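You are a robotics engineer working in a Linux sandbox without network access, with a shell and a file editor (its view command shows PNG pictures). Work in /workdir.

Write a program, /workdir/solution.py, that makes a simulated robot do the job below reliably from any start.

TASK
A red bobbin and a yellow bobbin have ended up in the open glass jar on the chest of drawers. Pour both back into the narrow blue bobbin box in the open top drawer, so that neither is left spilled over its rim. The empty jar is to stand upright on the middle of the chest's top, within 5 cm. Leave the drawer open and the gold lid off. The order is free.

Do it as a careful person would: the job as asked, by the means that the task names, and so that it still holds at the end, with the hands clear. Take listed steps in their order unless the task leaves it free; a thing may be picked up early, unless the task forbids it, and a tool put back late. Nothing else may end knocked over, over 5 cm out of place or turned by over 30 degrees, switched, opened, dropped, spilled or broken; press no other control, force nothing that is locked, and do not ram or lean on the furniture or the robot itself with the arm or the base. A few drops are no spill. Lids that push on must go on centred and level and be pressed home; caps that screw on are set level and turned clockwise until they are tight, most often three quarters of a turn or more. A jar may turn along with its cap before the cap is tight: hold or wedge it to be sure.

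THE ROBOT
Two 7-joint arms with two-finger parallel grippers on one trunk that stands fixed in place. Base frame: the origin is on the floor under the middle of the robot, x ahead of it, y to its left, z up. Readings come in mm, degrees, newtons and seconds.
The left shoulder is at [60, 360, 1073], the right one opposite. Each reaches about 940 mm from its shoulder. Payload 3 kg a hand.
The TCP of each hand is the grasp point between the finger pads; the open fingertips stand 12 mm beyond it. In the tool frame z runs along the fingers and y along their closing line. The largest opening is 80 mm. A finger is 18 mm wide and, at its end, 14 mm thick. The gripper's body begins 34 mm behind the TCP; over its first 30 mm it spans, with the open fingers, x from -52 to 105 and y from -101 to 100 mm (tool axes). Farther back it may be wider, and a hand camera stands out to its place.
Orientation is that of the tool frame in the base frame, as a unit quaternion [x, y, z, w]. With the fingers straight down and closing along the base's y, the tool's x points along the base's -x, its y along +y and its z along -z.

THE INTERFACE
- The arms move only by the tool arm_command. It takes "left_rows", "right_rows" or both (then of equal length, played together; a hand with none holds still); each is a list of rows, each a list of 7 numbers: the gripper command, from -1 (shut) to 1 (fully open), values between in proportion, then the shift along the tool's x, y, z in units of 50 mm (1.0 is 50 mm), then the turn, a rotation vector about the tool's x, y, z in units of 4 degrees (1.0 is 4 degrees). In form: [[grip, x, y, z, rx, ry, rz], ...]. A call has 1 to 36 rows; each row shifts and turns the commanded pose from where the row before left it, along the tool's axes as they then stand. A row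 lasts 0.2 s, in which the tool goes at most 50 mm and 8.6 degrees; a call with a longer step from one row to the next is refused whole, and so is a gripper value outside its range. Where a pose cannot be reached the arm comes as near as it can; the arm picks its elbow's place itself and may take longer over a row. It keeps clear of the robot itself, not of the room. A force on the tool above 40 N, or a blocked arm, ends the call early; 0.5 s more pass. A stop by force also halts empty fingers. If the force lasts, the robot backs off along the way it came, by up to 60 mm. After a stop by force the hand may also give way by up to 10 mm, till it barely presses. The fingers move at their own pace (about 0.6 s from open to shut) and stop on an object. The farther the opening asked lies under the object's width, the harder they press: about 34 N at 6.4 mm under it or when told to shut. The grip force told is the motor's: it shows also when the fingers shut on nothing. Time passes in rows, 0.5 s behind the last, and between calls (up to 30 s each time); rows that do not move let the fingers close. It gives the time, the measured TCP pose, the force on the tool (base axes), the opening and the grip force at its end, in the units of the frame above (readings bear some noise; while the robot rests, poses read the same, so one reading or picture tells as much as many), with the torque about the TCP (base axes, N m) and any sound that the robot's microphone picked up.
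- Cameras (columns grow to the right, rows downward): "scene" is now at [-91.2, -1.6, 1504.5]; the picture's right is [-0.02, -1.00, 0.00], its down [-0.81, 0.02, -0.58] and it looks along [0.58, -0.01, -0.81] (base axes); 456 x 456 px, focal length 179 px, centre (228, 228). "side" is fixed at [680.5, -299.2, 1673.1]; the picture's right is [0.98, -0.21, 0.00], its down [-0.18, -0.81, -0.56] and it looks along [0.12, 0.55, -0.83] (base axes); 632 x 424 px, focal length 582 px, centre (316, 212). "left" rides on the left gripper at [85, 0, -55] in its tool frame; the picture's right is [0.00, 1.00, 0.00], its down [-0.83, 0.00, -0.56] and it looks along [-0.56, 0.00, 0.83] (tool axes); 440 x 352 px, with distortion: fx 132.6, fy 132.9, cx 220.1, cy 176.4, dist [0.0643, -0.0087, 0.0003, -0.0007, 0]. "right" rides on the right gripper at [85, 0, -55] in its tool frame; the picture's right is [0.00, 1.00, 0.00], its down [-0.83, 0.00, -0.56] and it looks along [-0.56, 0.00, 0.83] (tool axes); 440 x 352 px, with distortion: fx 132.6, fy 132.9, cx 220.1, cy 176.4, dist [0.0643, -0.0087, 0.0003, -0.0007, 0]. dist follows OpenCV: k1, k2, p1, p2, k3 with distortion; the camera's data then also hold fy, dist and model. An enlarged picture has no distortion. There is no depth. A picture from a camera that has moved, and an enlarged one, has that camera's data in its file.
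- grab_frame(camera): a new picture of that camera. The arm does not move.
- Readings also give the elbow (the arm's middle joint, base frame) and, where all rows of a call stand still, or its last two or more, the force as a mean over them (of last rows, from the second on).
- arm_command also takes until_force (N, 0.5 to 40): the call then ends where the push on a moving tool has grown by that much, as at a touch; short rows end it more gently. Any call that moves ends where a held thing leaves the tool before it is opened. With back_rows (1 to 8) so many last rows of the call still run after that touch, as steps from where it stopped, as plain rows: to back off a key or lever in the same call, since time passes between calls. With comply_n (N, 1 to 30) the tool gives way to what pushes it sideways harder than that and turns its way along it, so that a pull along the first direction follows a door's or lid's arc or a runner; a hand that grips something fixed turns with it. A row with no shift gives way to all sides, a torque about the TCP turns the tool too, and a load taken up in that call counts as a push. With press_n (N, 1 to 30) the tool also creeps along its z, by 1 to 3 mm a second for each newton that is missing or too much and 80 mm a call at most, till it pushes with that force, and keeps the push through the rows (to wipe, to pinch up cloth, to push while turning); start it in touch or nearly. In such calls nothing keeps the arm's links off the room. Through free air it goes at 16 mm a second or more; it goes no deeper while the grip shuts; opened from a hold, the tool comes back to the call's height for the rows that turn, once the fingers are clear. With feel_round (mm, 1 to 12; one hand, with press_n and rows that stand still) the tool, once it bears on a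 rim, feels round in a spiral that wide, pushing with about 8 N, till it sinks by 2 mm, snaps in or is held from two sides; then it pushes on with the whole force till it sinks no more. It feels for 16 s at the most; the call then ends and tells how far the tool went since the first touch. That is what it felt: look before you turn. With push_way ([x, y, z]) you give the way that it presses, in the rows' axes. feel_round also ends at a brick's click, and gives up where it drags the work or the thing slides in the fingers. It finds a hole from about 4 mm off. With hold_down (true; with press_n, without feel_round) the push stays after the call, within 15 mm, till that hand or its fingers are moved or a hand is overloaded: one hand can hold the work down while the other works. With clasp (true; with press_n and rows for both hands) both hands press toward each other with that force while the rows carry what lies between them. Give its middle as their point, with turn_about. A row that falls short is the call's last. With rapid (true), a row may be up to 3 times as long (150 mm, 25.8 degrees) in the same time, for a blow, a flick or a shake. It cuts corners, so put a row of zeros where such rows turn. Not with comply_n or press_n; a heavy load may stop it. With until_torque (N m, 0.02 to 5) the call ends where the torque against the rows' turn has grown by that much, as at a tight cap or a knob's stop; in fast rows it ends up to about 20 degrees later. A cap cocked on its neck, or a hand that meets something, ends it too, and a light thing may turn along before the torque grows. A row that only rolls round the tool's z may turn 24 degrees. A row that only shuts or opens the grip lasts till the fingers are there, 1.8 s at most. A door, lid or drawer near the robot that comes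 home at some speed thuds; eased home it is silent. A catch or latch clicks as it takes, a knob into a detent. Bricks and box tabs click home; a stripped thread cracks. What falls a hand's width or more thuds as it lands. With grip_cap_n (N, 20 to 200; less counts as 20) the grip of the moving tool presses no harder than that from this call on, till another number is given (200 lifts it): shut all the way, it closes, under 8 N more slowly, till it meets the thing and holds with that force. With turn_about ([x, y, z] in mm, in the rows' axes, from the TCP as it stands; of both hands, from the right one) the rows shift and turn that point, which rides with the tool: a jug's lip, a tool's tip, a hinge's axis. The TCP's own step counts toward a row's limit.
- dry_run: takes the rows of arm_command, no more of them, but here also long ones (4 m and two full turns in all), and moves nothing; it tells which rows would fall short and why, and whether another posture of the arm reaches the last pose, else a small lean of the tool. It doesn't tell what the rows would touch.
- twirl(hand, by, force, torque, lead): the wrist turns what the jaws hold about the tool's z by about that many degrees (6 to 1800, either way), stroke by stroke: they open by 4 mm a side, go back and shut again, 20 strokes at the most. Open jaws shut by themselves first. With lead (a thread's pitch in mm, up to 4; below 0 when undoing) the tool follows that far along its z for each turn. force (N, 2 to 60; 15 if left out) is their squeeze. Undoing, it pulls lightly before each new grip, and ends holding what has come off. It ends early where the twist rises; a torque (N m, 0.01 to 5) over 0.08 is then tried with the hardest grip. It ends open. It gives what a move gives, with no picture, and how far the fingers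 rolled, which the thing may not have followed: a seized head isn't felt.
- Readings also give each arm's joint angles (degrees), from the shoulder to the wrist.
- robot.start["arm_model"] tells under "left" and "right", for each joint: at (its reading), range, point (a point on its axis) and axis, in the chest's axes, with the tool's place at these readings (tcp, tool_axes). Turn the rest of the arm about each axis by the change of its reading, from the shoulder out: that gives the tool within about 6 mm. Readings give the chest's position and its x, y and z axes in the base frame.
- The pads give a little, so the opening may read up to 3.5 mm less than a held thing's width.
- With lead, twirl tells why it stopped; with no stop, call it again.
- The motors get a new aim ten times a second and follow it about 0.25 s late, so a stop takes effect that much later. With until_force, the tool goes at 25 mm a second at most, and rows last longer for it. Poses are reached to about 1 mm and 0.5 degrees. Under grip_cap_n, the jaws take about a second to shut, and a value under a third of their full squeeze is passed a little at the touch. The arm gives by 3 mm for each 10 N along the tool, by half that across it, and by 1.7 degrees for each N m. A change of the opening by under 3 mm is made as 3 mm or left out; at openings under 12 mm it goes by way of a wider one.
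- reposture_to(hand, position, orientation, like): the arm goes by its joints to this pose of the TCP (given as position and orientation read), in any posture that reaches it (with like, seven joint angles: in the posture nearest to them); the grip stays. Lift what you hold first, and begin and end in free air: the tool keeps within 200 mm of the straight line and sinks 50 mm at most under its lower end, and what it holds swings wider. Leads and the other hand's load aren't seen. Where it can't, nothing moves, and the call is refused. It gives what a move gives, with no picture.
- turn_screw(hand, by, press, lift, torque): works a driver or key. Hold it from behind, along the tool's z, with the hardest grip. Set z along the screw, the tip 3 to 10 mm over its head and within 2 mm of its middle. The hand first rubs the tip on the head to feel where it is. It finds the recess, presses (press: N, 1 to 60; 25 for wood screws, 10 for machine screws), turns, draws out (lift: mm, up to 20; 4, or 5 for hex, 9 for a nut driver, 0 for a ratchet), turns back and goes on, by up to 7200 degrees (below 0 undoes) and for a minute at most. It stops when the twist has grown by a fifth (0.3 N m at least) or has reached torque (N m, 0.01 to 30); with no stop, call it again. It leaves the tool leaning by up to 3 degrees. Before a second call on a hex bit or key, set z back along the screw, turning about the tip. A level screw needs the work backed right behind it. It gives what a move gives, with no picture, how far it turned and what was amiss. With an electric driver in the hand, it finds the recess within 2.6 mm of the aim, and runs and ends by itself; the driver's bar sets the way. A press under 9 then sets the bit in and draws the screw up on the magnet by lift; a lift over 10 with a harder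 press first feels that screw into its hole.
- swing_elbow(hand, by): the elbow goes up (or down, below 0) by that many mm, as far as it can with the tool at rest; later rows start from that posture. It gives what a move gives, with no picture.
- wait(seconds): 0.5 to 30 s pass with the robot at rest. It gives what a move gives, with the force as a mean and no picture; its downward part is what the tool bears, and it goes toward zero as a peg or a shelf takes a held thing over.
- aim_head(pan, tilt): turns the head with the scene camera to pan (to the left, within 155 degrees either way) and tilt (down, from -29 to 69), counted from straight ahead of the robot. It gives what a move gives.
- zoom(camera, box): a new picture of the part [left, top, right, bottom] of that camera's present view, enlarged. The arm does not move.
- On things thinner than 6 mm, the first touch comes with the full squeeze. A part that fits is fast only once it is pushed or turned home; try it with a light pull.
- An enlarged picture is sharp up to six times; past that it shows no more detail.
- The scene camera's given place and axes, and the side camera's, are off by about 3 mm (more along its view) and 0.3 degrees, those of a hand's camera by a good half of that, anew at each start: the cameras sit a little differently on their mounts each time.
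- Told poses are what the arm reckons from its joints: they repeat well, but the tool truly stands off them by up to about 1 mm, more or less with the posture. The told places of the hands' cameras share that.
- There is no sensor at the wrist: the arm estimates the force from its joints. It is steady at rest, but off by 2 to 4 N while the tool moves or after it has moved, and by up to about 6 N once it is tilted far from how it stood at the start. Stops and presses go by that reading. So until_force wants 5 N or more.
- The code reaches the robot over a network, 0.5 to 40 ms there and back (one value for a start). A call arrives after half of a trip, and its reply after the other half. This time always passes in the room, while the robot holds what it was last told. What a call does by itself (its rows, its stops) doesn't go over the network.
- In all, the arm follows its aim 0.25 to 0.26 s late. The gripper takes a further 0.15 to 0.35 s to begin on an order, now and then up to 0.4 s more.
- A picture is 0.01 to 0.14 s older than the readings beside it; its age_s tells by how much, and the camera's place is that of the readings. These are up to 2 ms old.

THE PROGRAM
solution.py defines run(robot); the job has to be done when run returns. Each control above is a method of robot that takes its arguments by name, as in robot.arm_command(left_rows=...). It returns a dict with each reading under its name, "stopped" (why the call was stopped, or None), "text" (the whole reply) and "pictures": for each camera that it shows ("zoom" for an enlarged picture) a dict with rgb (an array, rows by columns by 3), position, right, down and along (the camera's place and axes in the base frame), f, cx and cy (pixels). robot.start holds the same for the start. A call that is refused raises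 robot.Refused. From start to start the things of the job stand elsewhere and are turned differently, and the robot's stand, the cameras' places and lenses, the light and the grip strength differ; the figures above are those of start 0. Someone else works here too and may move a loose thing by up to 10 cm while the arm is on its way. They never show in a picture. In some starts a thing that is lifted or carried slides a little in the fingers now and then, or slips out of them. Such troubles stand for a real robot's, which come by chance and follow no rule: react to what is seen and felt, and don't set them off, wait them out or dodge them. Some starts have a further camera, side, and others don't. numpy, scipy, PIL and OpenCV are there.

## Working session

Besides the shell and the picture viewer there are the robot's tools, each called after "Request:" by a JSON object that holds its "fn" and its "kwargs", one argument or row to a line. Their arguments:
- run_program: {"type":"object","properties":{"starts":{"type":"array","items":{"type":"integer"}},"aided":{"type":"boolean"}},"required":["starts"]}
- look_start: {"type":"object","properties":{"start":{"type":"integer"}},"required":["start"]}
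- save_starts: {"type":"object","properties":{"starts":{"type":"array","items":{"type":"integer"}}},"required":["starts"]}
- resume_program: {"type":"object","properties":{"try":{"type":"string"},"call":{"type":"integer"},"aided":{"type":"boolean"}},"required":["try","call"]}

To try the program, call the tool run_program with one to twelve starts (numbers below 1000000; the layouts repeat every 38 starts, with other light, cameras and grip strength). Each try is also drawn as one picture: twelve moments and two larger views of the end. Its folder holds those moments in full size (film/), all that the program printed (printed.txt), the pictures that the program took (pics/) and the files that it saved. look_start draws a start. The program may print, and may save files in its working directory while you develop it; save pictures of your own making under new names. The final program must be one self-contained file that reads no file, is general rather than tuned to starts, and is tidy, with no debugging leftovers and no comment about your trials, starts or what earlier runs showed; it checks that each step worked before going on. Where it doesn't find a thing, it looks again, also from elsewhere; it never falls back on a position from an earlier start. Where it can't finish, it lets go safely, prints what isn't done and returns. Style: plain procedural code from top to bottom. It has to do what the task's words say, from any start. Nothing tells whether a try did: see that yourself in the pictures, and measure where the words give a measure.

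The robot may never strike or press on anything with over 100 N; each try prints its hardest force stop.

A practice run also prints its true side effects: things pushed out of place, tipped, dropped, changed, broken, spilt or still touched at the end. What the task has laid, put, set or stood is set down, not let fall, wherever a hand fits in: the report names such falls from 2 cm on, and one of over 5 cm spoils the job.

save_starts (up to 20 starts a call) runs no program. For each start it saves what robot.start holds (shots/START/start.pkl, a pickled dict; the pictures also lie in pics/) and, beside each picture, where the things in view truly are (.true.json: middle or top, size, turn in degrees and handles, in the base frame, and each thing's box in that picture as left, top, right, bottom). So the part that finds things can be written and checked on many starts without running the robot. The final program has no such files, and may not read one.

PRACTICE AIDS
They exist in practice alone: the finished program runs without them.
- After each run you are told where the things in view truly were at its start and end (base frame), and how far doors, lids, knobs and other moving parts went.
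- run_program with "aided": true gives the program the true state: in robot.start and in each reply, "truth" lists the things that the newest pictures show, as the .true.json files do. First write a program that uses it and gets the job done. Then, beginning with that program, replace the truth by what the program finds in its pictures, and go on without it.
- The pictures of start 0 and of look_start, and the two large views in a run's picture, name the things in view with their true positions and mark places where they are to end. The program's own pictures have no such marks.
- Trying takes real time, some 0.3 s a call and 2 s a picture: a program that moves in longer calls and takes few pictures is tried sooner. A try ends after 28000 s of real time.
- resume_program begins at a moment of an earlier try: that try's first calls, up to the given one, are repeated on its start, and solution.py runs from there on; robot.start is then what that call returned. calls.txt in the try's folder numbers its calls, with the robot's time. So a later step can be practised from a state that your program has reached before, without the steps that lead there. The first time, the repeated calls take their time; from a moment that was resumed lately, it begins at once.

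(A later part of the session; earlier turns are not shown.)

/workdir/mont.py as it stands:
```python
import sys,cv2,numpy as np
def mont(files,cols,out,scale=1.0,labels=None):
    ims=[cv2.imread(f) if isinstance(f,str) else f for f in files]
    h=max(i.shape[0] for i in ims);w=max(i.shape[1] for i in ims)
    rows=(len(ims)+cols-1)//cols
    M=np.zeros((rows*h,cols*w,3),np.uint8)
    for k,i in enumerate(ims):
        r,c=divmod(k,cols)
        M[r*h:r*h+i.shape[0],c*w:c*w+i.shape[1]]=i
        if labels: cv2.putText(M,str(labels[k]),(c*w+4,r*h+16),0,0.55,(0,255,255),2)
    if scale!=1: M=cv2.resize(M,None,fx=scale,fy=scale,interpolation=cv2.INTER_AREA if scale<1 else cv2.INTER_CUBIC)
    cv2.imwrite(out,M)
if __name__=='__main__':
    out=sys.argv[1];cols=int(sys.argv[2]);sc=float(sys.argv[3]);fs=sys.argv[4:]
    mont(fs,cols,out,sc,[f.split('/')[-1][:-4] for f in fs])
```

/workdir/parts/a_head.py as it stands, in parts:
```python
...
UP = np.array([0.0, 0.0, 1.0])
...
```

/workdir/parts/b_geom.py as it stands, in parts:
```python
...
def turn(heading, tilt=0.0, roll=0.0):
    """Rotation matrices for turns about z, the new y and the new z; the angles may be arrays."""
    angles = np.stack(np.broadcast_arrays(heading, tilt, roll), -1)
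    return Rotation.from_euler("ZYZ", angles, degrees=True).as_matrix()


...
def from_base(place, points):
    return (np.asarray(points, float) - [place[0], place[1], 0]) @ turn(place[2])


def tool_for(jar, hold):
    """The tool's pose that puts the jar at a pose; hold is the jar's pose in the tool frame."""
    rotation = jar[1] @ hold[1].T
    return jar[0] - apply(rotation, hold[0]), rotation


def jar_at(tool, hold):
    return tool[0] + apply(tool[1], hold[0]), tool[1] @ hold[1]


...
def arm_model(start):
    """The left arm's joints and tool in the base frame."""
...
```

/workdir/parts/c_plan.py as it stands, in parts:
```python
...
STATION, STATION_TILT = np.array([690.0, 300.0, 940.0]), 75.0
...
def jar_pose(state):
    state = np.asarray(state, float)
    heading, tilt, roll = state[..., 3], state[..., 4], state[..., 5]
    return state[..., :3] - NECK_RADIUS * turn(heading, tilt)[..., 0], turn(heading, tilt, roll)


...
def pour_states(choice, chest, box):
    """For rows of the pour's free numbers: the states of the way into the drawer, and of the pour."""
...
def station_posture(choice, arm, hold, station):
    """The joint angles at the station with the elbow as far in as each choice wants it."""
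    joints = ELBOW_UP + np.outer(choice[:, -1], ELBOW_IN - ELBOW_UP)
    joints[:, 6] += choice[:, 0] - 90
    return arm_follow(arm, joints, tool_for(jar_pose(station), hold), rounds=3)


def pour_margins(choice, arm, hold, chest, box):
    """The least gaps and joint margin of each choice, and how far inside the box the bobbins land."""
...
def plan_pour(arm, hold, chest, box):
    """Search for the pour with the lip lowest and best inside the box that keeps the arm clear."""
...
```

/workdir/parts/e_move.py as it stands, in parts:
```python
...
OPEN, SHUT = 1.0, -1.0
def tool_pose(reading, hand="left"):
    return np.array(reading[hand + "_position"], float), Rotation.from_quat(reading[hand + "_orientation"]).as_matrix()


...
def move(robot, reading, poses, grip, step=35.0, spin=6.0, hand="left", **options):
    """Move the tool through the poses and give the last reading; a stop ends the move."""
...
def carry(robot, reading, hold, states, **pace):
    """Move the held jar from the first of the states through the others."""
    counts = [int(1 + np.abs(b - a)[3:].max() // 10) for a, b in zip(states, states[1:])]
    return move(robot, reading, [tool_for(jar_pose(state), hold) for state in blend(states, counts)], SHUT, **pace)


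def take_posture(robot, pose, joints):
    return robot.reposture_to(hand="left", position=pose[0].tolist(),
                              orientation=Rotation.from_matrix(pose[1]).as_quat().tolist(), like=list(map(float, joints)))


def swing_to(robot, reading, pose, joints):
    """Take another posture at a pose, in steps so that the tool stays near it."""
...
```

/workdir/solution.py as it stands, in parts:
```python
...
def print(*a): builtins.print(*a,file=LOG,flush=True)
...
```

```bash
cd /workdir; for s in 2 3 4 5 6 7 8 9; do echo "== $s"; grep -E "^    |^\[\[|replan" runs/006_start$s/log.txt | sed -e 's/array(//g' -e 's/)//g' | cut -c1-220; done
```

```text
== 2
[[227.9  34.1  -7.1  10.8   6.1   9.8   5.2 646.4  17.7   3.4  43.7   0.8]] [22.6  5.1 16.  22.1]
    pre jar [120.1   0.2 -59.9] 0 box [503. 370.  23.] [([ 127.,   11., -142.], 0, ([ 114.,  -11., -142.], 0]
    near jar [65.   0.1 -0.7] 0 box [503. 370.  23.] [([ 72.,  11., -83.], 0, ([ 59., -11., -83.], 0]
    lift jar [-0.3  0.3 -0. ] 1 box [503. 370.  23.] [([  6.,  11., -84.], 1, ([ -7., -11., -83.], 1]
[[ 51.4  64.7 -80.1  86.6  67.1  93.1  16.5]]
    low jar [-0.2  0.  -1. ] 85 box [503. 370.  23.] [([ 20.,   9., -83.], 86, ([ 19., -11., -84.], 86]
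    100 jar [-0.1 -0.1 -0.4] 100 box [503. 370.  23.] [([ 19.,   9., -83.], 100, ([ 18., -12., -84.], 100]
    110.0 jar [ 0.3  0.1 -0.5] 110 box [503. 370.  23.] [([ 21.,   8., -73.], 111, ([ 19., -12., -74.], 110]
    120.0 jar [-0.4  0.2 -0.3] 120 box [503. 370.  24.] [(('B', [-12., -14., 650.], 90, ([ 18.,   2., -30.], 109]
    130.0 jar [-0.8 -0.3 -0.9] 130 box [503. 370.  24.] [(('B', [-12., -14., 650.], 90, ([ 18.,   3., -28.], 112]
    142.0 jar [-0.5 -0.2 -0.3] 142 box [503. 370.  24.] [(('B', [-21., -16., 649.], 90, (('B', [ -3., -17., 645.], 0]
[[ 74.3  82.3 -40.6 114.3 144.8 -17.  -35.4]]
    back jar [-0.6  0.2 -0.7] 90 box [503. 370.  24.] [(('B', [-21., -16., 649.], 90, (('B', [ -3., -17., 645.], 0]
    down jar [-0.5  0.2  0.2] 0 box [503. 370.  24.] [(('B', [-21., -16., 649.], 90, (('B', [ -3., -17., 645.], 0]
    end jar [ 99.5   0.7 -80.1] 0 box [503. 370.  24.] [(('B', [-21., -16., 649.], 90, (('B', [ -3., -17., 645.], 0]
== 3
[[107.4 -19.3 -12.6   1.    5.4  -1.4   4.9 646.   18.1   3.9  31.9   0.7]] [21.7  5.  24.7 22.6]
    pre jar [120.1   0.1 -60.2] 0 box [500. 356. 129.] [([ 127.,   11., -143.], 0, ([ 114.,  -11., -143.], 0]
    near jar [64.5 -0.2 -0.9] 0 box [500. 356. 129.] [([ 71.,  11., -83.], 0, ([ 58., -11., -83.], 0]
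    lift jar [0.4 0.3 0.6] 1 box [500. 356. 129.] [([  7.,  12., -83.], 1, ([ -6., -11., -83.], 1]
[[ 67.1  62.6 -78.7  93.   51.5  78.2 -90.7]]
    low jar [ 0.4 -0.2 -0.7] 82 box [500. 356. 129.] [([ 22.,  12., -83.], 83, ([ 23.,  -9., -82.], 83]
    100 jar [-0.1  0.6 -0.4] 97 box [500. 356. 129.] [([ 22.,  11., -82.], 97, ([ 22.,  -8., -83.], 97]
    110.0 jar [-0.2  0.4 -0.2] 107 box [500. 356. 129.] [([ 22.,  12., -82.], 107, ([ 22.,  -8., -82.], 107]
    120.0 jar [0.3 0.2 0. ] 117 box [500. 356. 129.] [([ 18.,   5., -28.], 93, (('B', [ 11.,   4., 655.], 129]
    130.0 jar [ 0.2  0.1 -0.2] 127 box [500. 356. 129.] [([ 16.,   3., -24.], 102, (('B', [ 28.,   7., 650.], 90]
    142.0 jar [-0.3  0.6 -0.2] 139 box [500. 356. 129.] [(('B', [ 32.,  -5., 649.], 90, (('B', [ 38.,  15., 649.], 90]
[[  47.2   65.   -51.3  140.7  130.6   98.2 -166. ]]
    back jar [ 0.  -0.2 -0.8] 87 box [500. 356. 129.] [(('B', [ 32.,  -5., 649.], 90, (('B', [ 38.,  15., 649.], 90]
    down jar [-0.7  0.1 -4.4] 2 box [500. 356. 129.] [(('B', [ 32.,  -5., 649.], 90, (('B', [ 38.,  15., 649.], 90]
    end jar [101.9   0.5 -84.3] 0 box [500. 356. 129.] [(('B', [ 32.,  -5., 649.], 90, (('B', [ 38.,  15., 649.], 90]
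== 4
[[ 96.2 -22.4 -14.5  18.   -3.   17.5  -2.1 646.   18.    4.1  30.7   0.6]] [22.   5.  32.2 24.3]
    pre jar [119.8   0.5 -60.9] 0 box [557. 351. -84.] [([ 126.,   12., -143.], 0, ([ 113.,  -11., -143.], 0]
    near jar [65.  -0.8  0.1] 0 box [557. 351. -84.] [([ 72.,  10., -82.], 0, ([ 59., -12., -82.], 0]
    lift jar [-0.9  0.6 -0.2] 0 box [557. 351. -84.] [([  6.,  12., -84.], 0, ([ -7., -11., -84.], 0]
[[ 69.   55.6 -74.3  98.   44.9  70.5 -99. ]]
    low jar [-0.3 -0.2  0.5] 85 box [557. 351. -84.] [([ 19.,  11., -83.], 86, ([ 20.,  -9., -83.], 86]
    100 jar [-1.  -0.5  0.4] 100 box [557. 351. -84.] [([ 19.,  11., -83.], 100, ([ 20.,  -9., -83.], 100]
    110.0 jar [-0.8 -0.3 -0.2] 110 box [557. 351. -84.] [([ 19.,  11., -76.], 109, ([ 20.,  -9., -74.], 111]
    120.0 jar [-1.4  0.1  0.4] 119 box [557. 351. -84.] [([ 13.,  18., -29.], 147, ([ 18.,  -3., -20.], 159]
    130.0 jar [-0.2 -0.3  0.3] 130 box [557. 351. -84.] [([ 12.,  18., -29.], 145, ([ 17.,  -3., -20.], 155]
    142.0 jar [-0.8 -0.2  0.7] 142 box [557. 351. -84.] [([ 12.,  18., -28.], 141, ([ 17.,  -2., -19.], 146]
[[  31.9   56.1  -41.1  126.9  114.2   85.  -170.6]]
    back jar [-0.3  0.1 -0.2] 90 box [557. 351. -84.] [([ 20.,  13., -49.], 170, ([ 21.,   4., -29.], 152]
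    down jar [-0.5  0.  -0.2] 0 box [557. 351. -84.] [([ 23.,  -6., -80.], 90, ([  3.,  21., -80.], 90]
    end jar [ 99.7  -1.2 -81.3] 0 box [557. 351. -84.] [([ 123.,   -7., -160.], 90, ([ 103.,   20., -160.], 90]
== 5
[[279.3  -9.  -14.2  -3.7   6.7 -32.2   6.3 648.9  15.8  18.1  11.8   0.1]] [18.1  5.8 14.1 21.5]
    pre jar [120.5   0.3 -60.2] 0 box [545. 418. -52.] [([ 127.,   11., -143.], 0, ([ 114.,  -11., -143.], 0]
    near jar [65.  -0.3 -0.9] 0 box [545. 418. -52.] [([ 72.,  11., -83.], 0, ([ 59., -11., -84.], 0]
    lift jar [-0.2 -0.6 -0.2] 0 box [545. 418. -52.] [([  5.,  11., -84.], 0, ([ -8., -11., -84.], 0]
[[ 35.8  24.4 -40.5 109.2  32.9  55.1  77.5]]
    low jar [ 0.1 -0.6  0.5] 85 box [545. 418. -52.] [([ 20.,  10., -82.], 85, ([ 20., -10., -82.], 85]
    100 jar [0.1 0.2 1.2] 100 box [545. 418. -52.] [([ 19.,  10., -82.], 100, ([ 20., -10., -83.], 100]
    110.0 jar [ 0.6 -0.1  0.6] 110 box [545. 418. -52.] [([ 19.,  11., -74.], 110, ([ 20., -10., -73.], 110]
    120.0 jar [0.4 0.5 0.4] 120 box [545. 418. -52.] [([ 19.,  13., -30.], 157, (('B', [ 15.,  -9., 645.], 0]
    130.0 jar [ 0.  -0.1  1. ] 130 box [545. 418. -52.] [([ 19.,   7., -23.], 159, (('B', [ 15.,  -9., 645.], 0]
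    142.0 jar [ 0.7 -0.3  0.5] 142 box [545. 418. -52.] [([-8., -7., 43.], 37, (('B', [ 15.,  -5., 645.], 0]
[[ 63.7  77.3 -54.8 114.4  19.8  55.3 104.9]]
    back jar [ 0.9 -0.6  0.8] 90 box [545. 418. -52.] [([ 48., -12.,  30.], 37, (('B', [ 15.,  -5., 645.], 0]
    down jar [-0.  -0.3  0.1] 0 box [545. 418. -52.] [([-255.,  285., -287.], 37, (('B', [ 15.,  -5., 645.], 0]
    end jar [100.1   0.3 -80.7] 0 box [545. 418. -52.] [([-156.,  286., -366.], 37, (('B', [ 15.,  -5., 645.], 0]
== 6
[[215.5  50.9  -6.6  17.4   5.9  20.6   6.1 647.3  16.7   1.5  68.2   0.9]] [21.6  5.  15.  21.6]
    pre jar [120.3   0.1 -60.6] 0 box [561. 287.   7.] [([ 127.,   11., -143.], 0, ([ 114.,  -11., -143.], 0]
    near jar [64.4 -0.8 -0.4] 0 box [561. 287.   7.] [([ 71.,  11., -83.], 0, ([ 58., -12., -83.], 0]
    lift jar [-0.4 -0.7 -0.3] 0 box [561. 287.   7.] [([  6.,  10., -83.], 0, ([ -6., -11., -83.], 0]
[[ 50.6  69.7 -83.7  82.4  70.1  97.7   5.4]]
    low jar [ 0.7  0.2 -0.5] 85 box [561. 287.   7.] [([ 22.,  -4., -83.], 85, ([ 10., -20., -84.], 86]
    100 jar [ 1.2 -0.3  0.1] 100 box [561. 287.   7.] [([ 22.,  -4., -83.], 100, ([ 10., -20., -82.], 101]
    110.0 jar [ 0.7 -0.4  0.3] 110 box [561. 287.   7.] [([ 23.,  -2., -57.], 113, ([ 13., -19., -62.], 107]
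    120.0 jar [ 0.8 -0.2  0.7] 120 box [561. 287.   7.] [([ 20.,   0., -34.], 132, ([ 17., -15., -46.], 101]
    130.0 jar [0.5 0.3 0.1] 130 box [561. 287.   7.] [(('B', [-26., -15., 650.], 90, (('B', [  6.,  -5., 650.], 90]
    142.0 jar [0.  0.5 0.3] 142 box [561. 287.   7.] [(('B', [-26., -15., 650.], 90, (('B', [  6.,  -5., 650.], 90]
[[ 74.7  84.  -42.4 103.  140.3 -18.  -39.6]]
    back jar [ 1.  -0.3  0.5] 90 box [561. 287.   7.] [(('B', [-26., -15., 650.], 90, (('B', [  6.,  -5., 650.], 90]
    down jar [-0.2 -0.5 -0.8] 0 box [561. 287.   7.] [(('B', [-26., -15., 650.], 90, (('B', [  6.,  -5., 650.], 90]
    end jar [100.3   0.3 -79.8] 0 box [561. 287.   7.] [(('B', [-26., -15., 650.], 90, (('B', [  6.,  -5., 650.], 90]
== 7
[[139.6 -18.7   5.2  20.7   5.2 -16.3   4.8 646.2  17.7   3.2  28.3   0.7]] [22.7  5.  19.  22.7]
    pre jar [120.5  -0.5 -60.6] 0 box [609. 290. 161.] [([ 127.,   11., -143.], 0, ([ 114.,  -12., -143.], 0]
    near jar [64.9  0.2 -1. ] 0 box [609. 290. 161.] [([ 71.,  12., -83.], 0, ([ 58., -11., -83.], 0]
    lift jar [-0.6  0.3 -0.2] 1 box [609. 290. 161.] [([  6.,  12., -83.], 1, ([ -7., -11., -83.], 1]
[[ 57.4  63.8 -76.   82.2  52.3  86.7 -58.7]]
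    low jar [-1.4 -0.7  0.5] 85 box [609. 290. 161.] [([ 18.,  11., -82.], 86, ([ 19.,  -9., -83.], 85]
    100 jar [-1.2 -0.8  0.3] 100 box [609. 290. 161.] [([ 18.,  11., -83.], 100, ([ 19., -10., -82.], 100]
    110.0 jar [-1.2 -0.2  0.5] 110 box [609. 290. 161.] [([ 18.,  11., -75.], 110, ([ 18.,  -9., -75.], 110]
    120.0 jar [-1.7 -0.8  0.1] 120 box [609. 290. 161.] [([ 18.,   7., -25.], 161, (('B', [ 17.,  -1., 650.], 90]
    130.0 jar [-1.5 -0.6  0.2] 130 box [609. 290. 161.] [([ 18.,   6., -25.], 152, (('B', [ 17.,  -1., 650.], 90]
    142.0 jar [-1.6 -0.6  0.8] 142 box [609. 290. 161.] [(('B', [ 13., -16., 650.], 90, (('B', [ 33.,  -4., 650.], 90]
[[  54.2   66.3  -48.8  125.3  145.    77.6 -134.4]]
    back jar [-1.1 -0.6  0.7] 90 box [609. 290. 161.] [(('B', [ 13., -16., 650.], 90, (('B', [ 33.,  -4., 650.], 90]
    down jar [-1.   0.4  0.5] 0 box [609. 290. 161.] [(('B', [ 13., -16., 650.], 90, (('B', [ 33.,  -4., 650.], 90]
    end jar [100.3  -0.1 -79.3] 0 box [609. 290. 161.] [(('B', [ 13., -16., 650.], 90, (('B', [ 33.,  -4., 650.], 90]
== 8
[[107.6 -25.2 -16.5 -17.6   4.4 -20.5   2.5 646.4  17.7   4.1  34.1   0.7]] [21.9  5.  21.9 23.9]
    pre jar [119.7   0.2 -60.8] 0 box [502. 377. 117.] [([ 126.,   11., -143.], 0, ([ 113.,  -11., -143.], 0]
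    near jar [65.1 -1.2  0.3] 0 box [502. 377. 117.] [([ 72.,  10., -82.], 0, ([ 59., -12., -82.], 0]
    lift jar [ 0.1  0.6 -0.4] 0 box [502. 377. 117.] [([  7.,  12., -84.], 0, ([ -6., -11., -84.], 0]
[[ 67.   62.6 -78.5  92.9  51.3  78.2 -90.4]]
    low jar [ 0.2 -0.8  0.7] 85 box [502. 377. 117.] [([ 19.,  11., -83.], 86, ([ 20.,  -9., -83.], 86]
    100 jar [-0.2 -0.7  1.1] 100 box [502. 377. 117.] [([ 19.,  11., -82.], 101, ([ 20., -10., -82.], 101]
    110.0 jar [-0.2 -0.4  1.2] 110 box [502. 377. 117.] [([14.,  6., -3.], 156, ([ 18.,   7., -24.], 169]
    120.0 jar [-1.1 -0.5  1.1] 120 box [502. 377. 117.] [(('B', [ -9.,   2., 645.], 175, ([ 18.,   7., -23.], 172]
    130.0 jar [-0.4 -0.5  0.6] 129 box [502. 378. 117.] [(('B', [ -6.,   3., 645.], 180, ([ 18.,   7., -22.], 162]
    142.0 jar [-0.7 -0.2  1.2] 141 box [502. 378. 117.] [(('B', [ -6.,   3., 645.], 180, (('B', [ 39.,   7., 645.], 0]
[[  50.    68.3  -52.2  141.   137.6   99.5 -163.6]]
    back jar [ 0.3 -0.8  0.6] 90 box [502. 378. 117.] [(('B', [ -6.,   3., 645.], 180, (('B', [ 39.,   7., 645.], 0]
    down jar [ 0.5  1.1 -0. ] 0 box [502. 378. 117.] [(('B', [ -6.,   3., 645.], 180, (('B', [ 39.,   7., 645.], 0]
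    end jar [100.9   2.3 -80.5] 0 box [502. 378. 117.] [(('B', [ -6.,   3., 645.], 180, (('B', [ 39.,   7., 645.], 0]
== 9
[[ 78.6  -9.9  -9.9 -18.6  -3.5 -17.4  -3.9 646.   17.9   3.3   9.3   0.7]] [21.9  4.9 31.  23.7]
    pre jar [120.4  -0.1 -60.5] 0 box [535. 333.  62.] [([ 127.,   11., -143.], 0, ([ 114.,  -11., -143.], 0]
    near jar [64.9  0.2 -1.2] 0 box [535. 333.  62.] [([ 71.,  11., -84.], 0, ([ 58., -11., -84.], 0]
    lift jar [-1.2  1.1  0.7] 1 box [535. 333.  62.] [([  6.,  11., -83.], 1, ([ -8., -11., -83.], 1]
[[  75.9   65.6  -84.1  103.4   57.8   73.  -123.2]]
    low jar [-0.7  0.6  2.2] 85 box [535. 333.  62.] [([ 19.,  12., -81.], 85, ([ 19.,  -9., -81.], 85]
    100 jar [-1.4  0.5  2.6] 100 box [535. 333.  62.] [([ 19.,  11., -81.], 100, ([ 19.,  -9., -80.], 100]
    110.0 jar [-0.7 -0.3  2.2] 110 box [535. 333.  62.] [([ 19.,  11., -73.], 110, ([ 19.,  -9., -73.], 110]
    120.0 jar [-1.3  0.   2. ] 120 box [535. 333.  62.] [(('B', [ 34., -15., 645.], 0, (('B', [ 27.,  15., 645.], 0]
    130.0 jar [-1.2  0.5  1.9] 130 box [535. 333.  62.] [(('B', [ 34., -15., 645.], 0, (('B', [ 27.,  15., 645.], 0]
    142.0 jar [-1.6  0.6  1.8] 142 box [535. 333.  62.] [(('B', [ 34., -15., 645.], 0, (('B', [ 27.,  15., 645.], 0]
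[[  39.4   65.5  -50.1  121.   102.1   99.  -173.4]]
    back jar [-1.  -0.3  2.1] 90 box [535. 333.  62.] [(('B', [ 34., -15., 645.], 0, (('B', [ 27.,  15., 645.], 0]
    down jar [-0.7  0.9  1.2] 0 box [535. 333.  62.] [(('B', [ 34., -15., 645.], 0, (('B', [ 27.,  15., 645.], 0]
    end jar [100.4   0.4 -79.7] 0 box [535. 333.  62.] [(('B', [ 34., -15., 645.], 0, (('B', [ 27.,  15., 645.], 0]
```

```bash
cd /workdir; cut -c1-110 runs/006_start4/calls.txt | sed -n 15,32p; ls runs/006_start4/pics; pip list 2>/dev/null | head -30; python mont.py v/m.png 3 1.2 runs/006_start4/pics/*left.png
```

```text
15 40.1 s arm_command
16 40.1 s grab_frame
17 42.2 s arm_command
18 42.2 s grab_frame
19 44.4 s arm_command
20 44.4 s grab_frame
21 46.5 s arm_command
22 46.5 s grab_frame
23 48.6 s arm_command
24 48.6 s grab_frame
25 50.7 s arm_command
26 50.7 s grab_frame
27 55.2 s arm_command
28 55.3 s grab_frame
29 58.8 s arm_command
30 60.1 s reposture_to
31 61.5 s reposture_to
32 62.9 s reposture_to
000_left.json
000_left.png
000_right.json
000_right.png
000_scene.json
000_scene.png
000_side.json
000_side.png
004_left.json
004_left.png
006_left.json
006_left.png
011_left.json
011_left.png
020_left.json
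020_left.png
022_left.json
022_left.png
024_left.json
024_left.png
027_left.json
027_left.png
029_left.json
029_left.png
031_left.json
031_left.png
034_left.json
034_left.png
043_left.json
043_left.png
047_left.json
047_left.png
```

View /workdir/v/m.png

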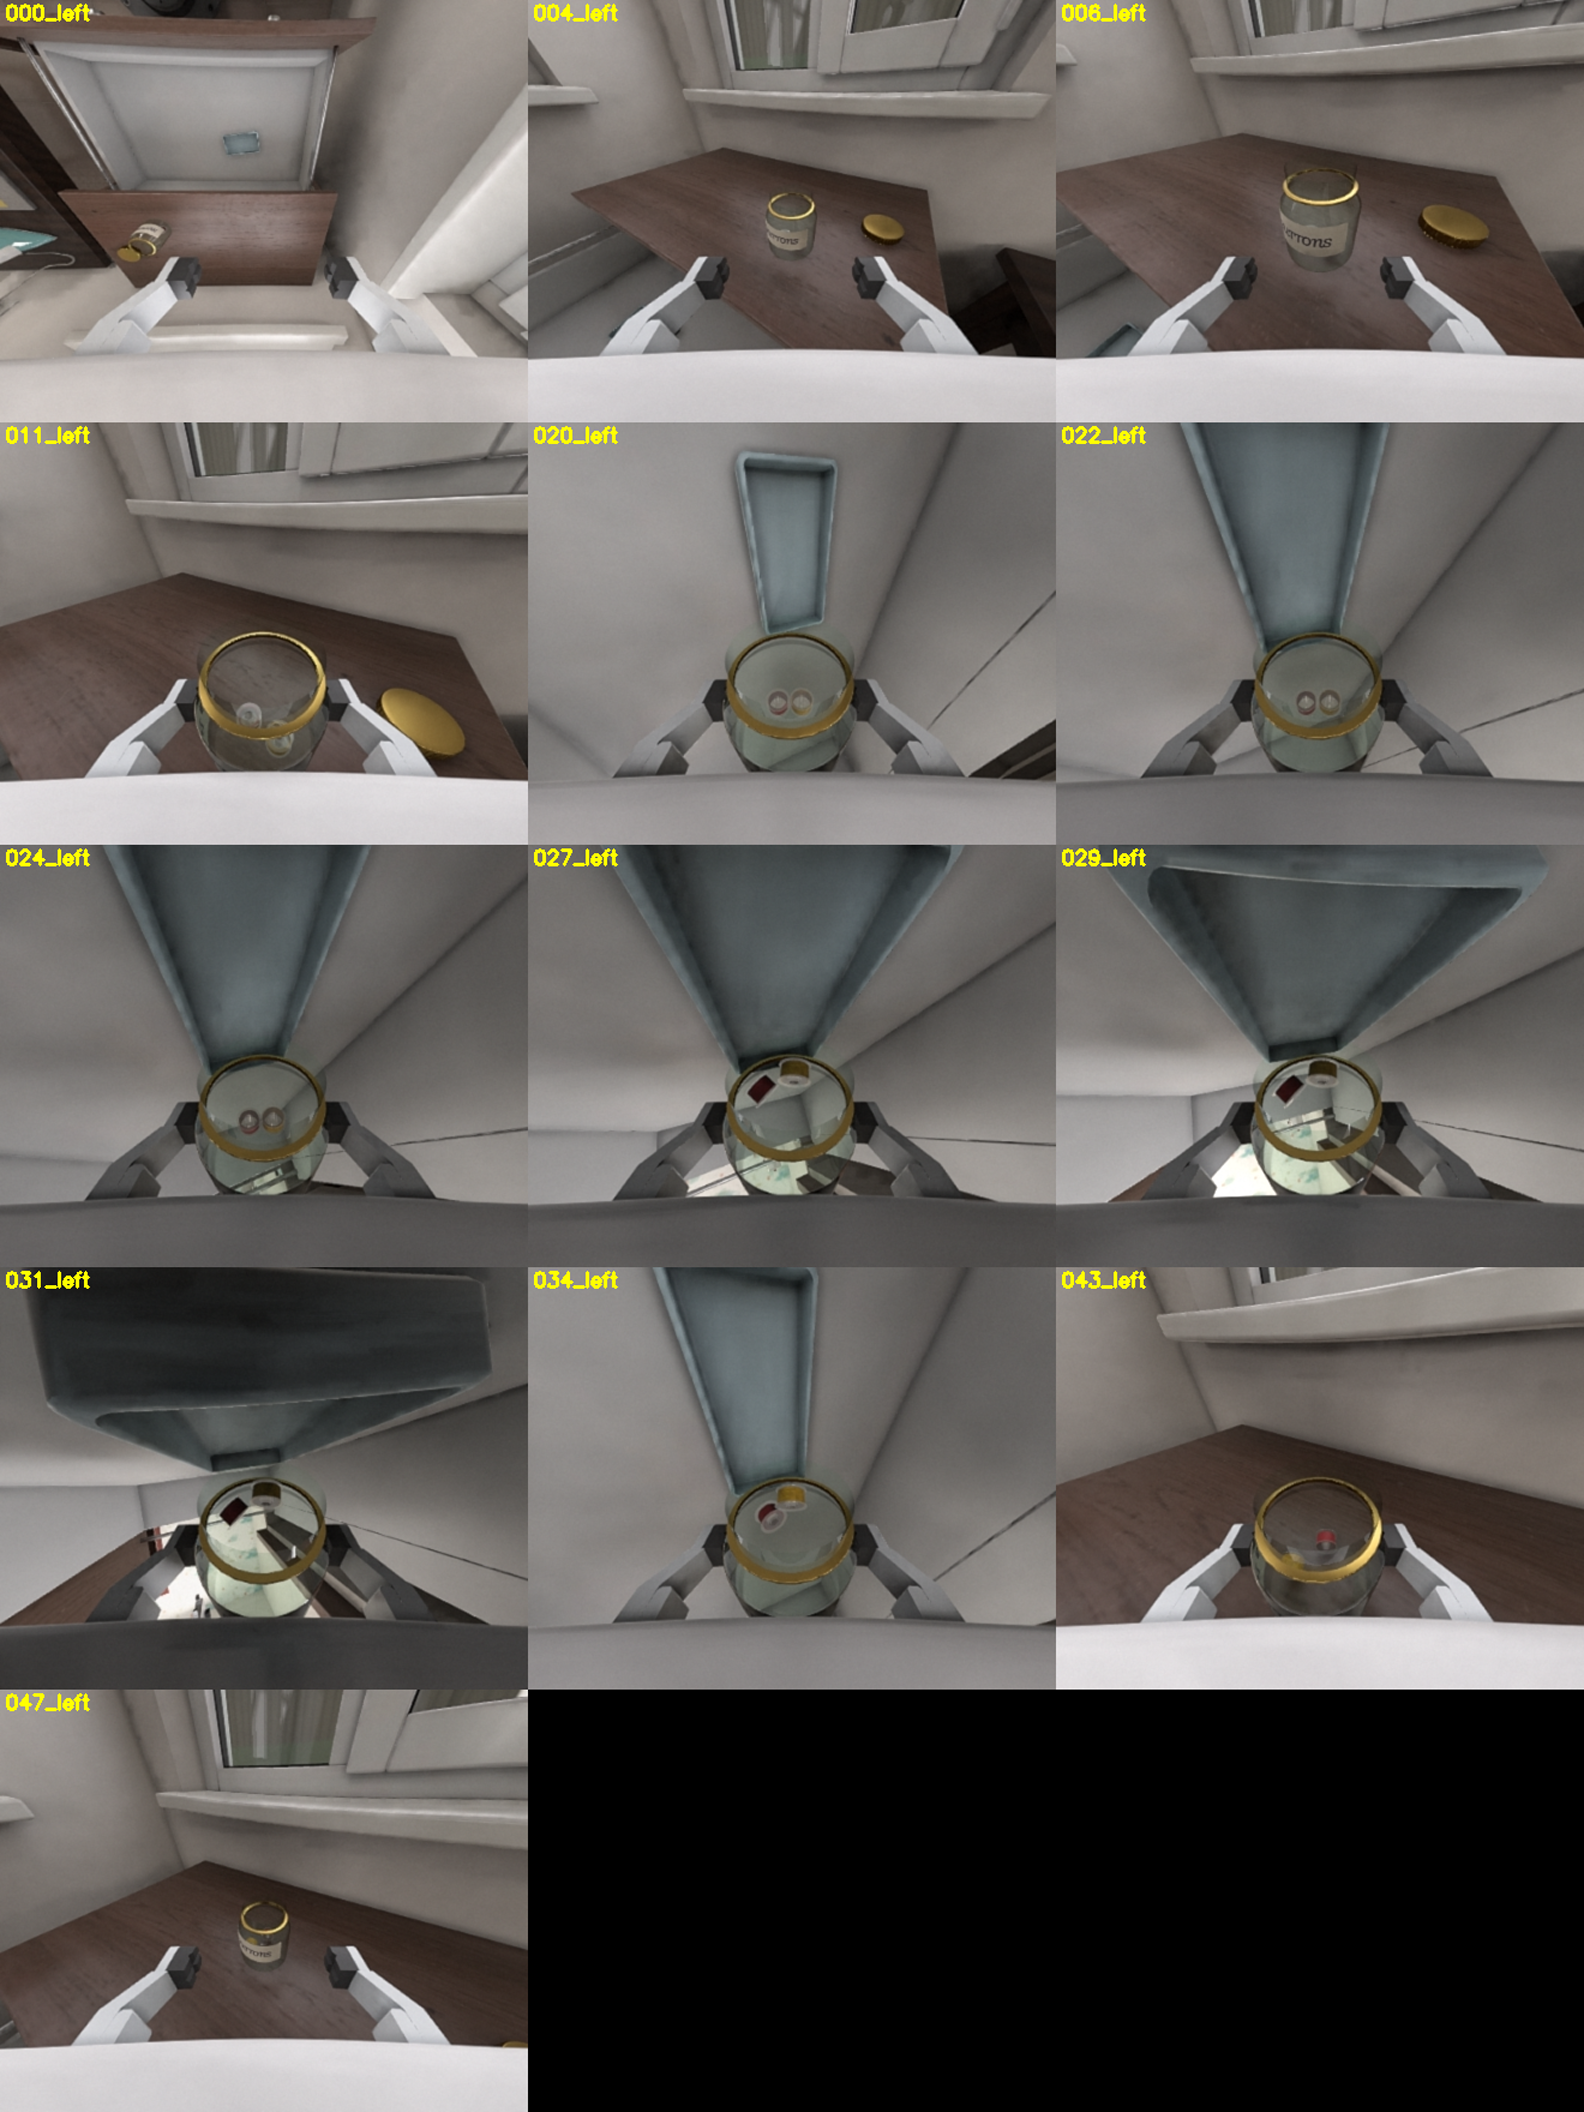

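```bash
cd /workdir; cat > parts/z_exp.py <<'E'
np.set_printoptions(precision=1,suppress=True,linewidth=200)
def hold_for(a):
    R0=turn(0,90+a,180)
    gh=max(52*np.cos(np.radians(a))-50*np.sin(np.radians(a))+5,40)
    t=np.array([-5,0,gh-93])
    return (-R0.T@t,R0.T)
def run(robot):
    r=robot.start;hold=hold_for(4)
    def look(n):
        z=robot.grab_frame(camera='left');t={x['name']+('_t' if 'top' in x else ''):x for x in z['truth']};T=tool_pose(r);M=jar_at(T,hold)
        b=np.r_[t['bobbin box']['centre'][:2],t['bobbin box']['yaw']]
        print(n,r['stopped'],[(((np.array(x['centre'])-M[0])@M[1]).round().tolist() if x['centre'][2]>660 else ('B',(from_base(b,x['centre'])).round().tolist()),x['tilt']) for x in z['truth'] if x['name']=='thread bobbin'])
    M=jar_at(tool_pose(r),hold);h,ti,ro=Rotation.from_matrix(M[1]).as_euler('ZYZ',degrees=True)
    S=np.r_[M[0]+28*turn(h,ti)[:,0],h,ti,ro];print(S);look('0')
    def go(states,**k):
        nonlocal r
        r=move(robot,r,[tool_for(jar_pose(s),hold) for s in states],SHUT,**k)
    exec(EXP)
E
cat > mk.sh <<'E'
#!/bin/bash
cat parts/a_head.py parts/b_geom.py parts/c_plan.py parts/e_move.py "$@" > solution.py
E
chmod +x mk.sh
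cat > parts/x1.py <<'E'
EXP='''
S=S+[0,0,4,0,0,0]
for amp in (3,5,8):
    d=np.r_[turn(h)[:,0],0,0,0]
    go([S+amp*d,S-amp*d]*4+[S],step=50);look('shake%d'%amp)
for amp in (8,15):
    d=np.r_[0,0,0,0,0,1]
    go([S+[0,0,6,0,0,0]+k*amp*d for k in (0,1,-1,1,-1,0)],spin=8);look('roll%d'%amp)
for t_ in (146,150,154,158):
    go([S+[0,0,2*(t_-142),0,t_-142,0]],spin=1.5,step=4);look(t_)
'''
E
./mk.sh parts/z_exp.py parts/x1.py
```

```text
(no output)
```

Request:
{"fn": "resume_program", "kwargs": {
  "try": "006_start4",
  "call": 25,
  "aided": true
}}

```text
start 4: the program ran to its end; ended at 70 s after 19 calls; force stops 0; side effects: button jar tipped; button jar is still touched; picture: runs/007_start4/film.png
truly, at the start (base frame, mm): button jar middle [750.0, 118.0, 896.0], turned -90.0 degrees; bobbin box top [557.0, 351.0, 638.0], turned -84.0 degrees; cloth chest top top [848.0, 270.0, 850.0], turned -90.0 degrees; thread bobbin middle [750.0, 131.0, 860.0], turned -90.0 degrees; bobbin box middle [557.0, 351.0, 643.0], turned -84.0 degrees; thread bobbin middle [750.0, 105.0, 860.0], turned -90.0 degrees
truly, at the end (base frame, mm): button jar middle [558.0, 335.0, 751.0], turned 48.0 degrees; bobbin box top [558.0, 351.0, 638.0], turned -84.0 degrees; cloth chest top top [848.0, 270.0, 850.0], turned -90.0 degrees; thread bobbin middle [564.0, 369.0, 650.0], turned -85.0 degrees; bobbin box middle [558.0, 351.0, 643.0], turned -84.0 degrees; thread bobbin middle [547.0, 381.0, 645.0], turned 17.0 degrees; top cloth chest drawer middle [473.0, 270.0, 684.0], slid to 309.0 (shut 0.0, open 313.0); middle cloth chest drawer middle [782.0, 270.0, 444.0], slid to 0.0 (shut 0.0, open 313.0)
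truly, parts that move: top cloth chest drawer slides from 0 (shut) to 313 (open) mm: 310 at the start, 309 to 310 on the way, 309 at the end; middle cloth chest drawer slides from 0 (shut) to 313 (open) mm: 0 at the start, 0 to 0 on the way, 0 at the end
[557.5 333.4 650.2  96.  142.2 -14.7]
0 None [([12.0, 18.0, -28.0], 141), ([17.0, -2.0, -19.0], 146)]
shake3 None [([12.0, 17.0, -28.0], 141), ([16.0, -2.0, -19.0], 146)]
shake5 None [(('B', [-17.0, 8.0, 650.0]), 38), (('B', [-31.0, -8.0, 645.0]), 0)]
shake8 None [(('B', [-17.0, 8.0, 650.0]), 38), (('B', [-31.0, -8.0, 645.0]), 0)]
roll8 None [(('B', [-17.0, 8.0, 650.0]), 38), (('B', [-31.0, -8.0, 645.0]), 0)]
roll15 None [(('B', [-17.0, 8.0, 650.0]), 38), (('B', [-31.0, -8.0, 645.0]), 0)]
146 None [(('B', [-17.0, 8.0, 650.0]), 38), (('B', [-31.0, -8.0, 645.0]), 0)]
150 None [(('B', [-17.0, 8.0, 650.0]), 38), (('B', [-31.0, -8.0, 645.0]), 0)]
154 None [(('B', [-17.0, 8.0, 650.0]), 38), (('B', [-31.0, -8.0, 645.0]), 0)]
158 stopped in row 3 (left hand): the arm was blocked (hand on something outside); the commanded pose is now the measured one [(('B', [-17.0, 8.0, 650.0]), 38), (('B', [-31.0, -8.0, 645.0]), 0)]
```

```bash
cd /workdir; python - <<'E'
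import glob,cv2
from mont import mont
fs=[]
for s in (2,3,5,6,7,8,9):
    p=sorted(glob.glob(f'runs/006_start{s}/pics/*left.png'))
    fs.append(p[-3])
fs.append(sorted(glob.glob('runs/005_start10/pics/*left.png'))[-3])
ims=[cv2.resize(cv2.imread(f)[0:300,100:340],None,fx=1.7,fy=1.7,interpolation=cv2.INTER_CUBIC) for f in fs]
mont(ims,4,'v/m.png',1,[f.split('/')[1] for f in fs])
E
```

```text
(no output)
```

View /workdir/v/m.png

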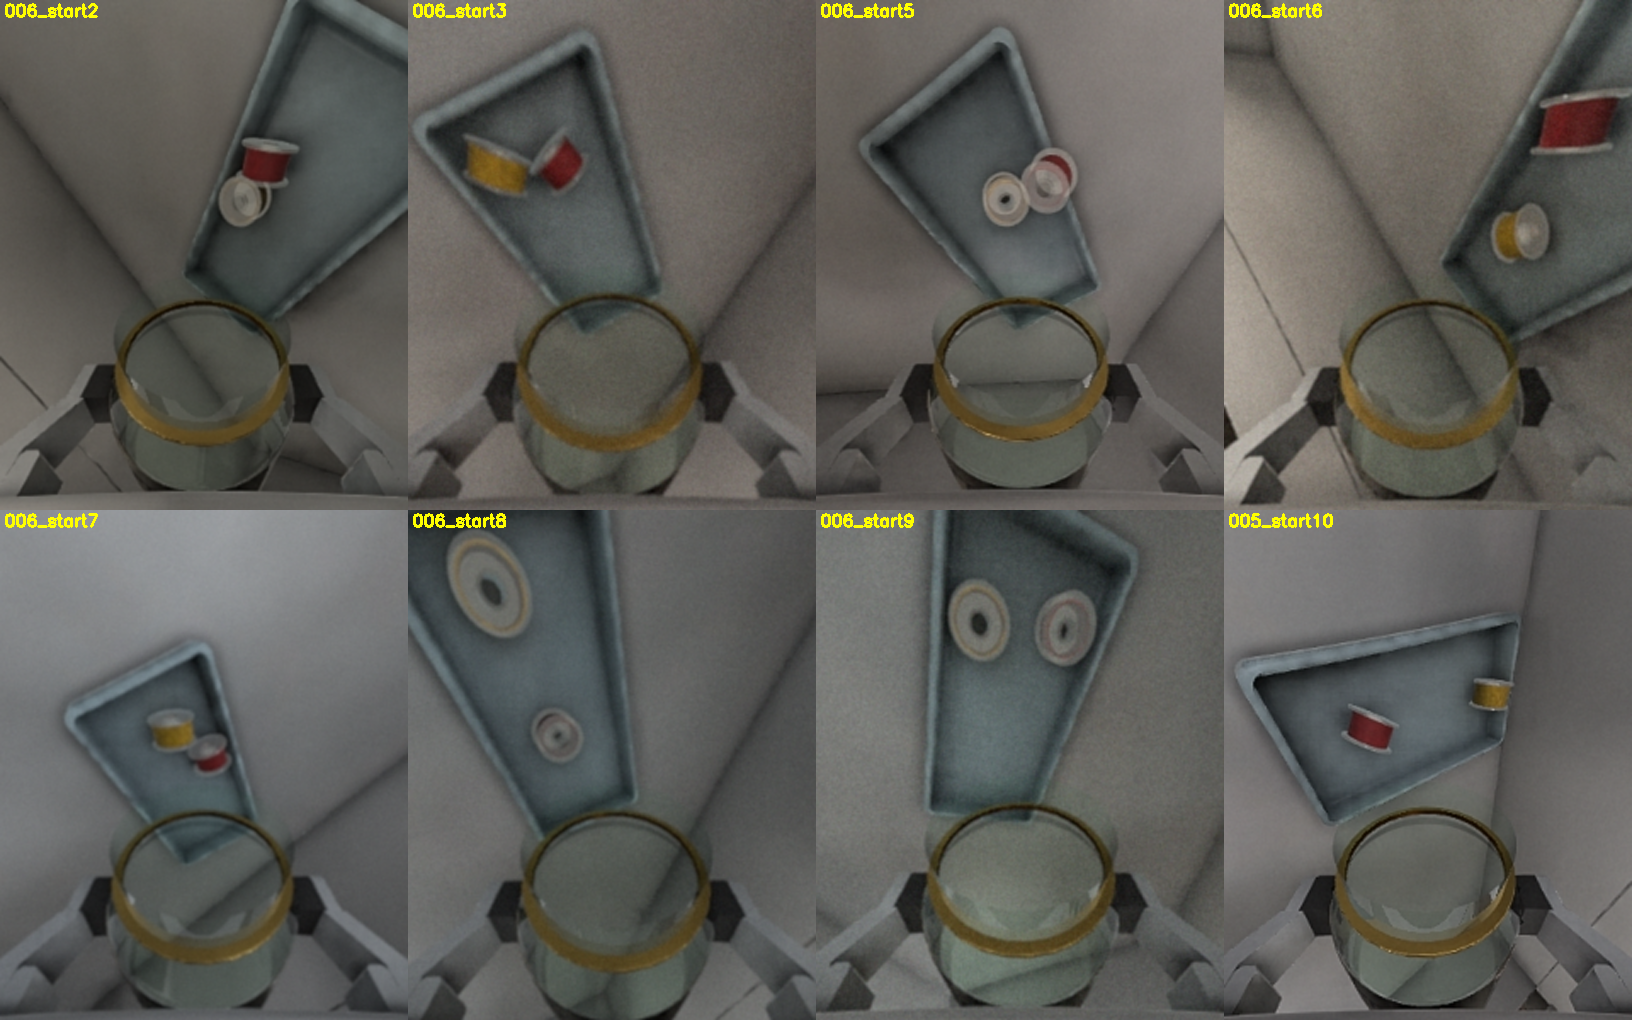

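```bash
cd /workdir; cat > parts/z_aided.py <<'E'
POP,IT,SEED,STRAT=10,50,0,'randtobest1bin';DEBUG=False
np.set_printoptions(precision=1,suppress=True,linewidth=200)
import pickle,builtins
def hold_for(a):
    R0=turn(0,90+a,180)
    gh=max(52*np.cos(np.radians(a))-50*np.sin(np.radians(a))+5,40)
    t=np.array([-5,0,gh-93])
    return (-R0.T@t,R0.T)
class Stop(Exception): pass
def run(robot):
    try: run2(robot)
    except Stop: pass
def run2(robot):
    LOG=open("log.txt","w")
    def print(*a): builtins.print(*a,file=LOG,flush=True)
    r=robot.start;arm=arm_model(r)
    def tr(r):
        return {x['name']+('_t' if 'top' in x else ''):x for x in r['truth']}
    t=tr(r);D=[];bob=[]
    chest=np.r_[t['cloth chest top_t']['top'][:2],0];box=np.r_[t['bobbin box']['centre'][:2],t['bobbin box']['yaw']]
    def log(n):
        snd=[l for l in r['text'].split('\n') if not l.startswith(('left','right','time','chest','head'))]
        print(n,r['time'],r['stopped'],np.array(r['left_joint angles']),r['left_force'],r['left_opening'],r['left_finger_force'],snd)
        if r['stopped'] and n!='down':
            builtins.print(n,r['stopped']);look('stop');robot.wait(seconds=2);look('stop2');z=robot.grab_frame(camera='scene');print(z['truth']);raise Stop
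    def look(n):
        nonlocal t,bob
        z=robot.grab_frame(camera='left');t.update(tr(z));T=tool_pose(r);M=jar_at(T,hold)
        D.append(dict(name=n,pic=z['pictures']['left'],truth=z['truth'],tool=T,opening=r['left_opening']));pickle.dump(D,open('data.pkl','wb'))
        b=np.r_[t['bobbin box']['centre'][:2],t['bobbin box']['yaw']]
        bob=[x for x in z['truth'] if x['name']=='thread bobbin' and x['centre'][2]<660]
        print('   ',n,'jar',(np.array(t['button jar']['centre'])-M[0])@M[1]+[0,0,46.5],t['button jar']['tilt'],'box',b,[(((np.array(x['centre'])-M[0])@M[1]).round().tolist() if x['centre'][2]>=660 else ('B',(from_base(b,x['centre'])).round().tolist()),x['tilt']) for x in z['truth'] if x['name']=='thread bobbin'])
    hold=hold_for(4)
    x=plan_pour(arm,hold,chest,box)[None];print(x,np.ravel(pour_margins(x,arm,hold,chest,box)))
    r=move(robot,r,[(np.array([380,-420,1200.]),tool_pose(r,'right')[1])],OPEN,step=45,hand='right')
    look('survey')
    beta=30;d=turn(beta)[:,0]
    J=np.r_[t['button jar']['centre'][:2],943];J0=J
    S0=np.r_[J+28*d,beta,0,0]
    r=take_posture(robot,tool_for(jar_pose(S0+np.r_[-120*d+60*UP,0,0,0]),hold),[50,30,-10,125,-105,70,-28]);log('pre')
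    look('pre');J=np.r_[t['button jar']['centre'][:2],943];S0=np.r_[J+28*d,beta,0,0]
    if np.abs(J-J0).max()>3:
        builtins.print('jar moved by pre',J-J0);J0=J
        r=move(robot,r,[tool_for(jar_pose(S0+np.r_[-120*d+60*UP,0,0,0]),hold)],OPEN);look('pre')
    r=move(robot,r,[tool_for(jar_pose(S0+np.r_[-65*d,0,0,0]),hold)],OPEN);log('near')
    look('near');J=np.r_[t['button jar']['centre'][:2],943];S0=np.r_[J+28*d,beta,0,0]
    if np.abs(J-J0).max()>3:
        builtins.print('jar moved by near',J-J0);J0=J
        r=move(robot,r,[tool_for(jar_pose(S0+np.r_[-65*d,0,0,0]),hold)],OPEN);look('near')
    r=move(robot,r,[tool_for(jar_pose(S0),hold)],OPEN,step=10);log('at');look('at')
    r=robot.arm_command(left_rows=[[SHUT,0,0,0,0,0,0]]*2);log('shut')
    S1=S0+[0,0,40,0,0,0]
    r=carry(robot,r,hold,[S0,S1],step=10);log('lift');look('lift')
    way,pour=[[s[0] for s in L] for L in pour_states(x,chest,box)]
    mid=np.r_[STATION[:2],990,60,45,0]
    r=carry(robot,r,hold,[S1,mid,way[0]]);log('station');q_up=np.array(r['left_joint angles']);look('station')
    b2=np.r_[t['bobbin box']['centre'][:2],t['bobbin box']['yaw']]
    if np.abs(b2-box).max()>3:
        builtins.print('box moved by station',b2-box);box=b2;x=plan_pour(arm,hold,chest,box)[None];old=way[0]
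        way,pour=[[s[0] for s in L] for L in pour_states(x,chest,box)];r=carry(robot,r,hold,[old,way[0]])
    q=station_posture(x,arm,hold,way[0][None]);T0=tool_for(jar_pose(way[0]),hold)
    r=swing_to(robot,r,T0,q[0]);log('swung')
    r=carry(robot,r,hold,way[:2]);log('high');look('high')
    r=carry(robot,r,hold,way[1:]);log('low');look('low')
    b2=np.r_[t['bobbin box']['centre'][:2],t['bobbin box']['yaw']]
    if np.abs(b2-box).max()>3: builtins.print('box moved by low',b2-box);raise Stop
    r=carry(robot,r,hold,way[-1:]+pour[:2],step=12,spin=3);log('100')
    r=carry(robot,r,hold,pour[1:],step=6,spin=1.5);log('142');look('142')
    S=pour[-1]+[0,0,3,0,0,0];dd=np.r_[turn(S[3])[:,0],0,0,0]
    for amp in (4,5,6,8):
        if len(bob)==2: break
        r=move(robot,r,[tool_for(jar_pose(s),hold) for s in [S+amp*dd,S-amp*dd]*3+[S]],SHUT);log('shake');look('shake%d'%amp)
    r=carry(robot,r,hold,[pour[-1]]+[s+[0,0,12,0,0,0] for s in pour[::-1]],step=12,spin=4);log('back');look('back')
    r=carry(robot,r,hold,[pour[0]+[0,0,12,0,0,0],way[-1]]);log('low2');look('low2')
    r=carry(robot,r,hold,way[::-1]);log('station')
    r=swing_to(robot,r,T0,q_up);log('swung')
    G=np.r_[chest[:2]+28*d[:2],943,beta,0,0]
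    r=carry(robot,r,hold,[way[0],mid,G+[0,0,40,0,0,0]]);log('over');look('over')
    r=carry(robot,r,hold,[G+[0,0,40,0,0,0],G+[0,0,12,0,0,0]]);log('over')
    r=carry(robot,r,hold,[G+[0,0,12,0,0,0],G-[0,0,8,0,0,0]],step=2,until_force=6);log('down')
    r=robot.arm_command(left_rows=[[OPEN,0,0,0,0,0,0]]*2)
    T=tool_pose(r)
    r=move(robot,r,[(T[0]-60*d,T[1]),(T[0]-100*d+80*UP,T[1])],OPEN,step=15);log('end');look('end')
E
./mk.sh parts/z_aided.py; cat > summ.py <<'E'
import sys,glob,re
for f in sorted(sum([glob.glob(f'runs/{a}_start*/log.txt') for a in sys.argv[1:]],[]),key=lambda f:(f[5:8],int(re.findall(r'start(\d+)',f)[0]))):
    L=open(f).read().split('\n');looks=[l.split() for l in L if l.startswith('    ')]
    out=f.split('/')[1]+' '
    for l in L:
        if l.startswith('    '):
            n=l.split()[0]
            if n=='142' or n.startswith('shake'): out+=f"{n}:{l.count(chr(39)+'B')} "
            if n in('low','over'): out+=n+' '+re.sub(r'\s+',' ',l[l.index('jar')+4:l.index(' box')])+' '
            if n=='low2': out+=l[l.index('[((') if '[((' in l else l.index('[(['):].replace("'B', ",'').replace('.0','')+' '
    print(out)
E
```

```text
(no output)
```

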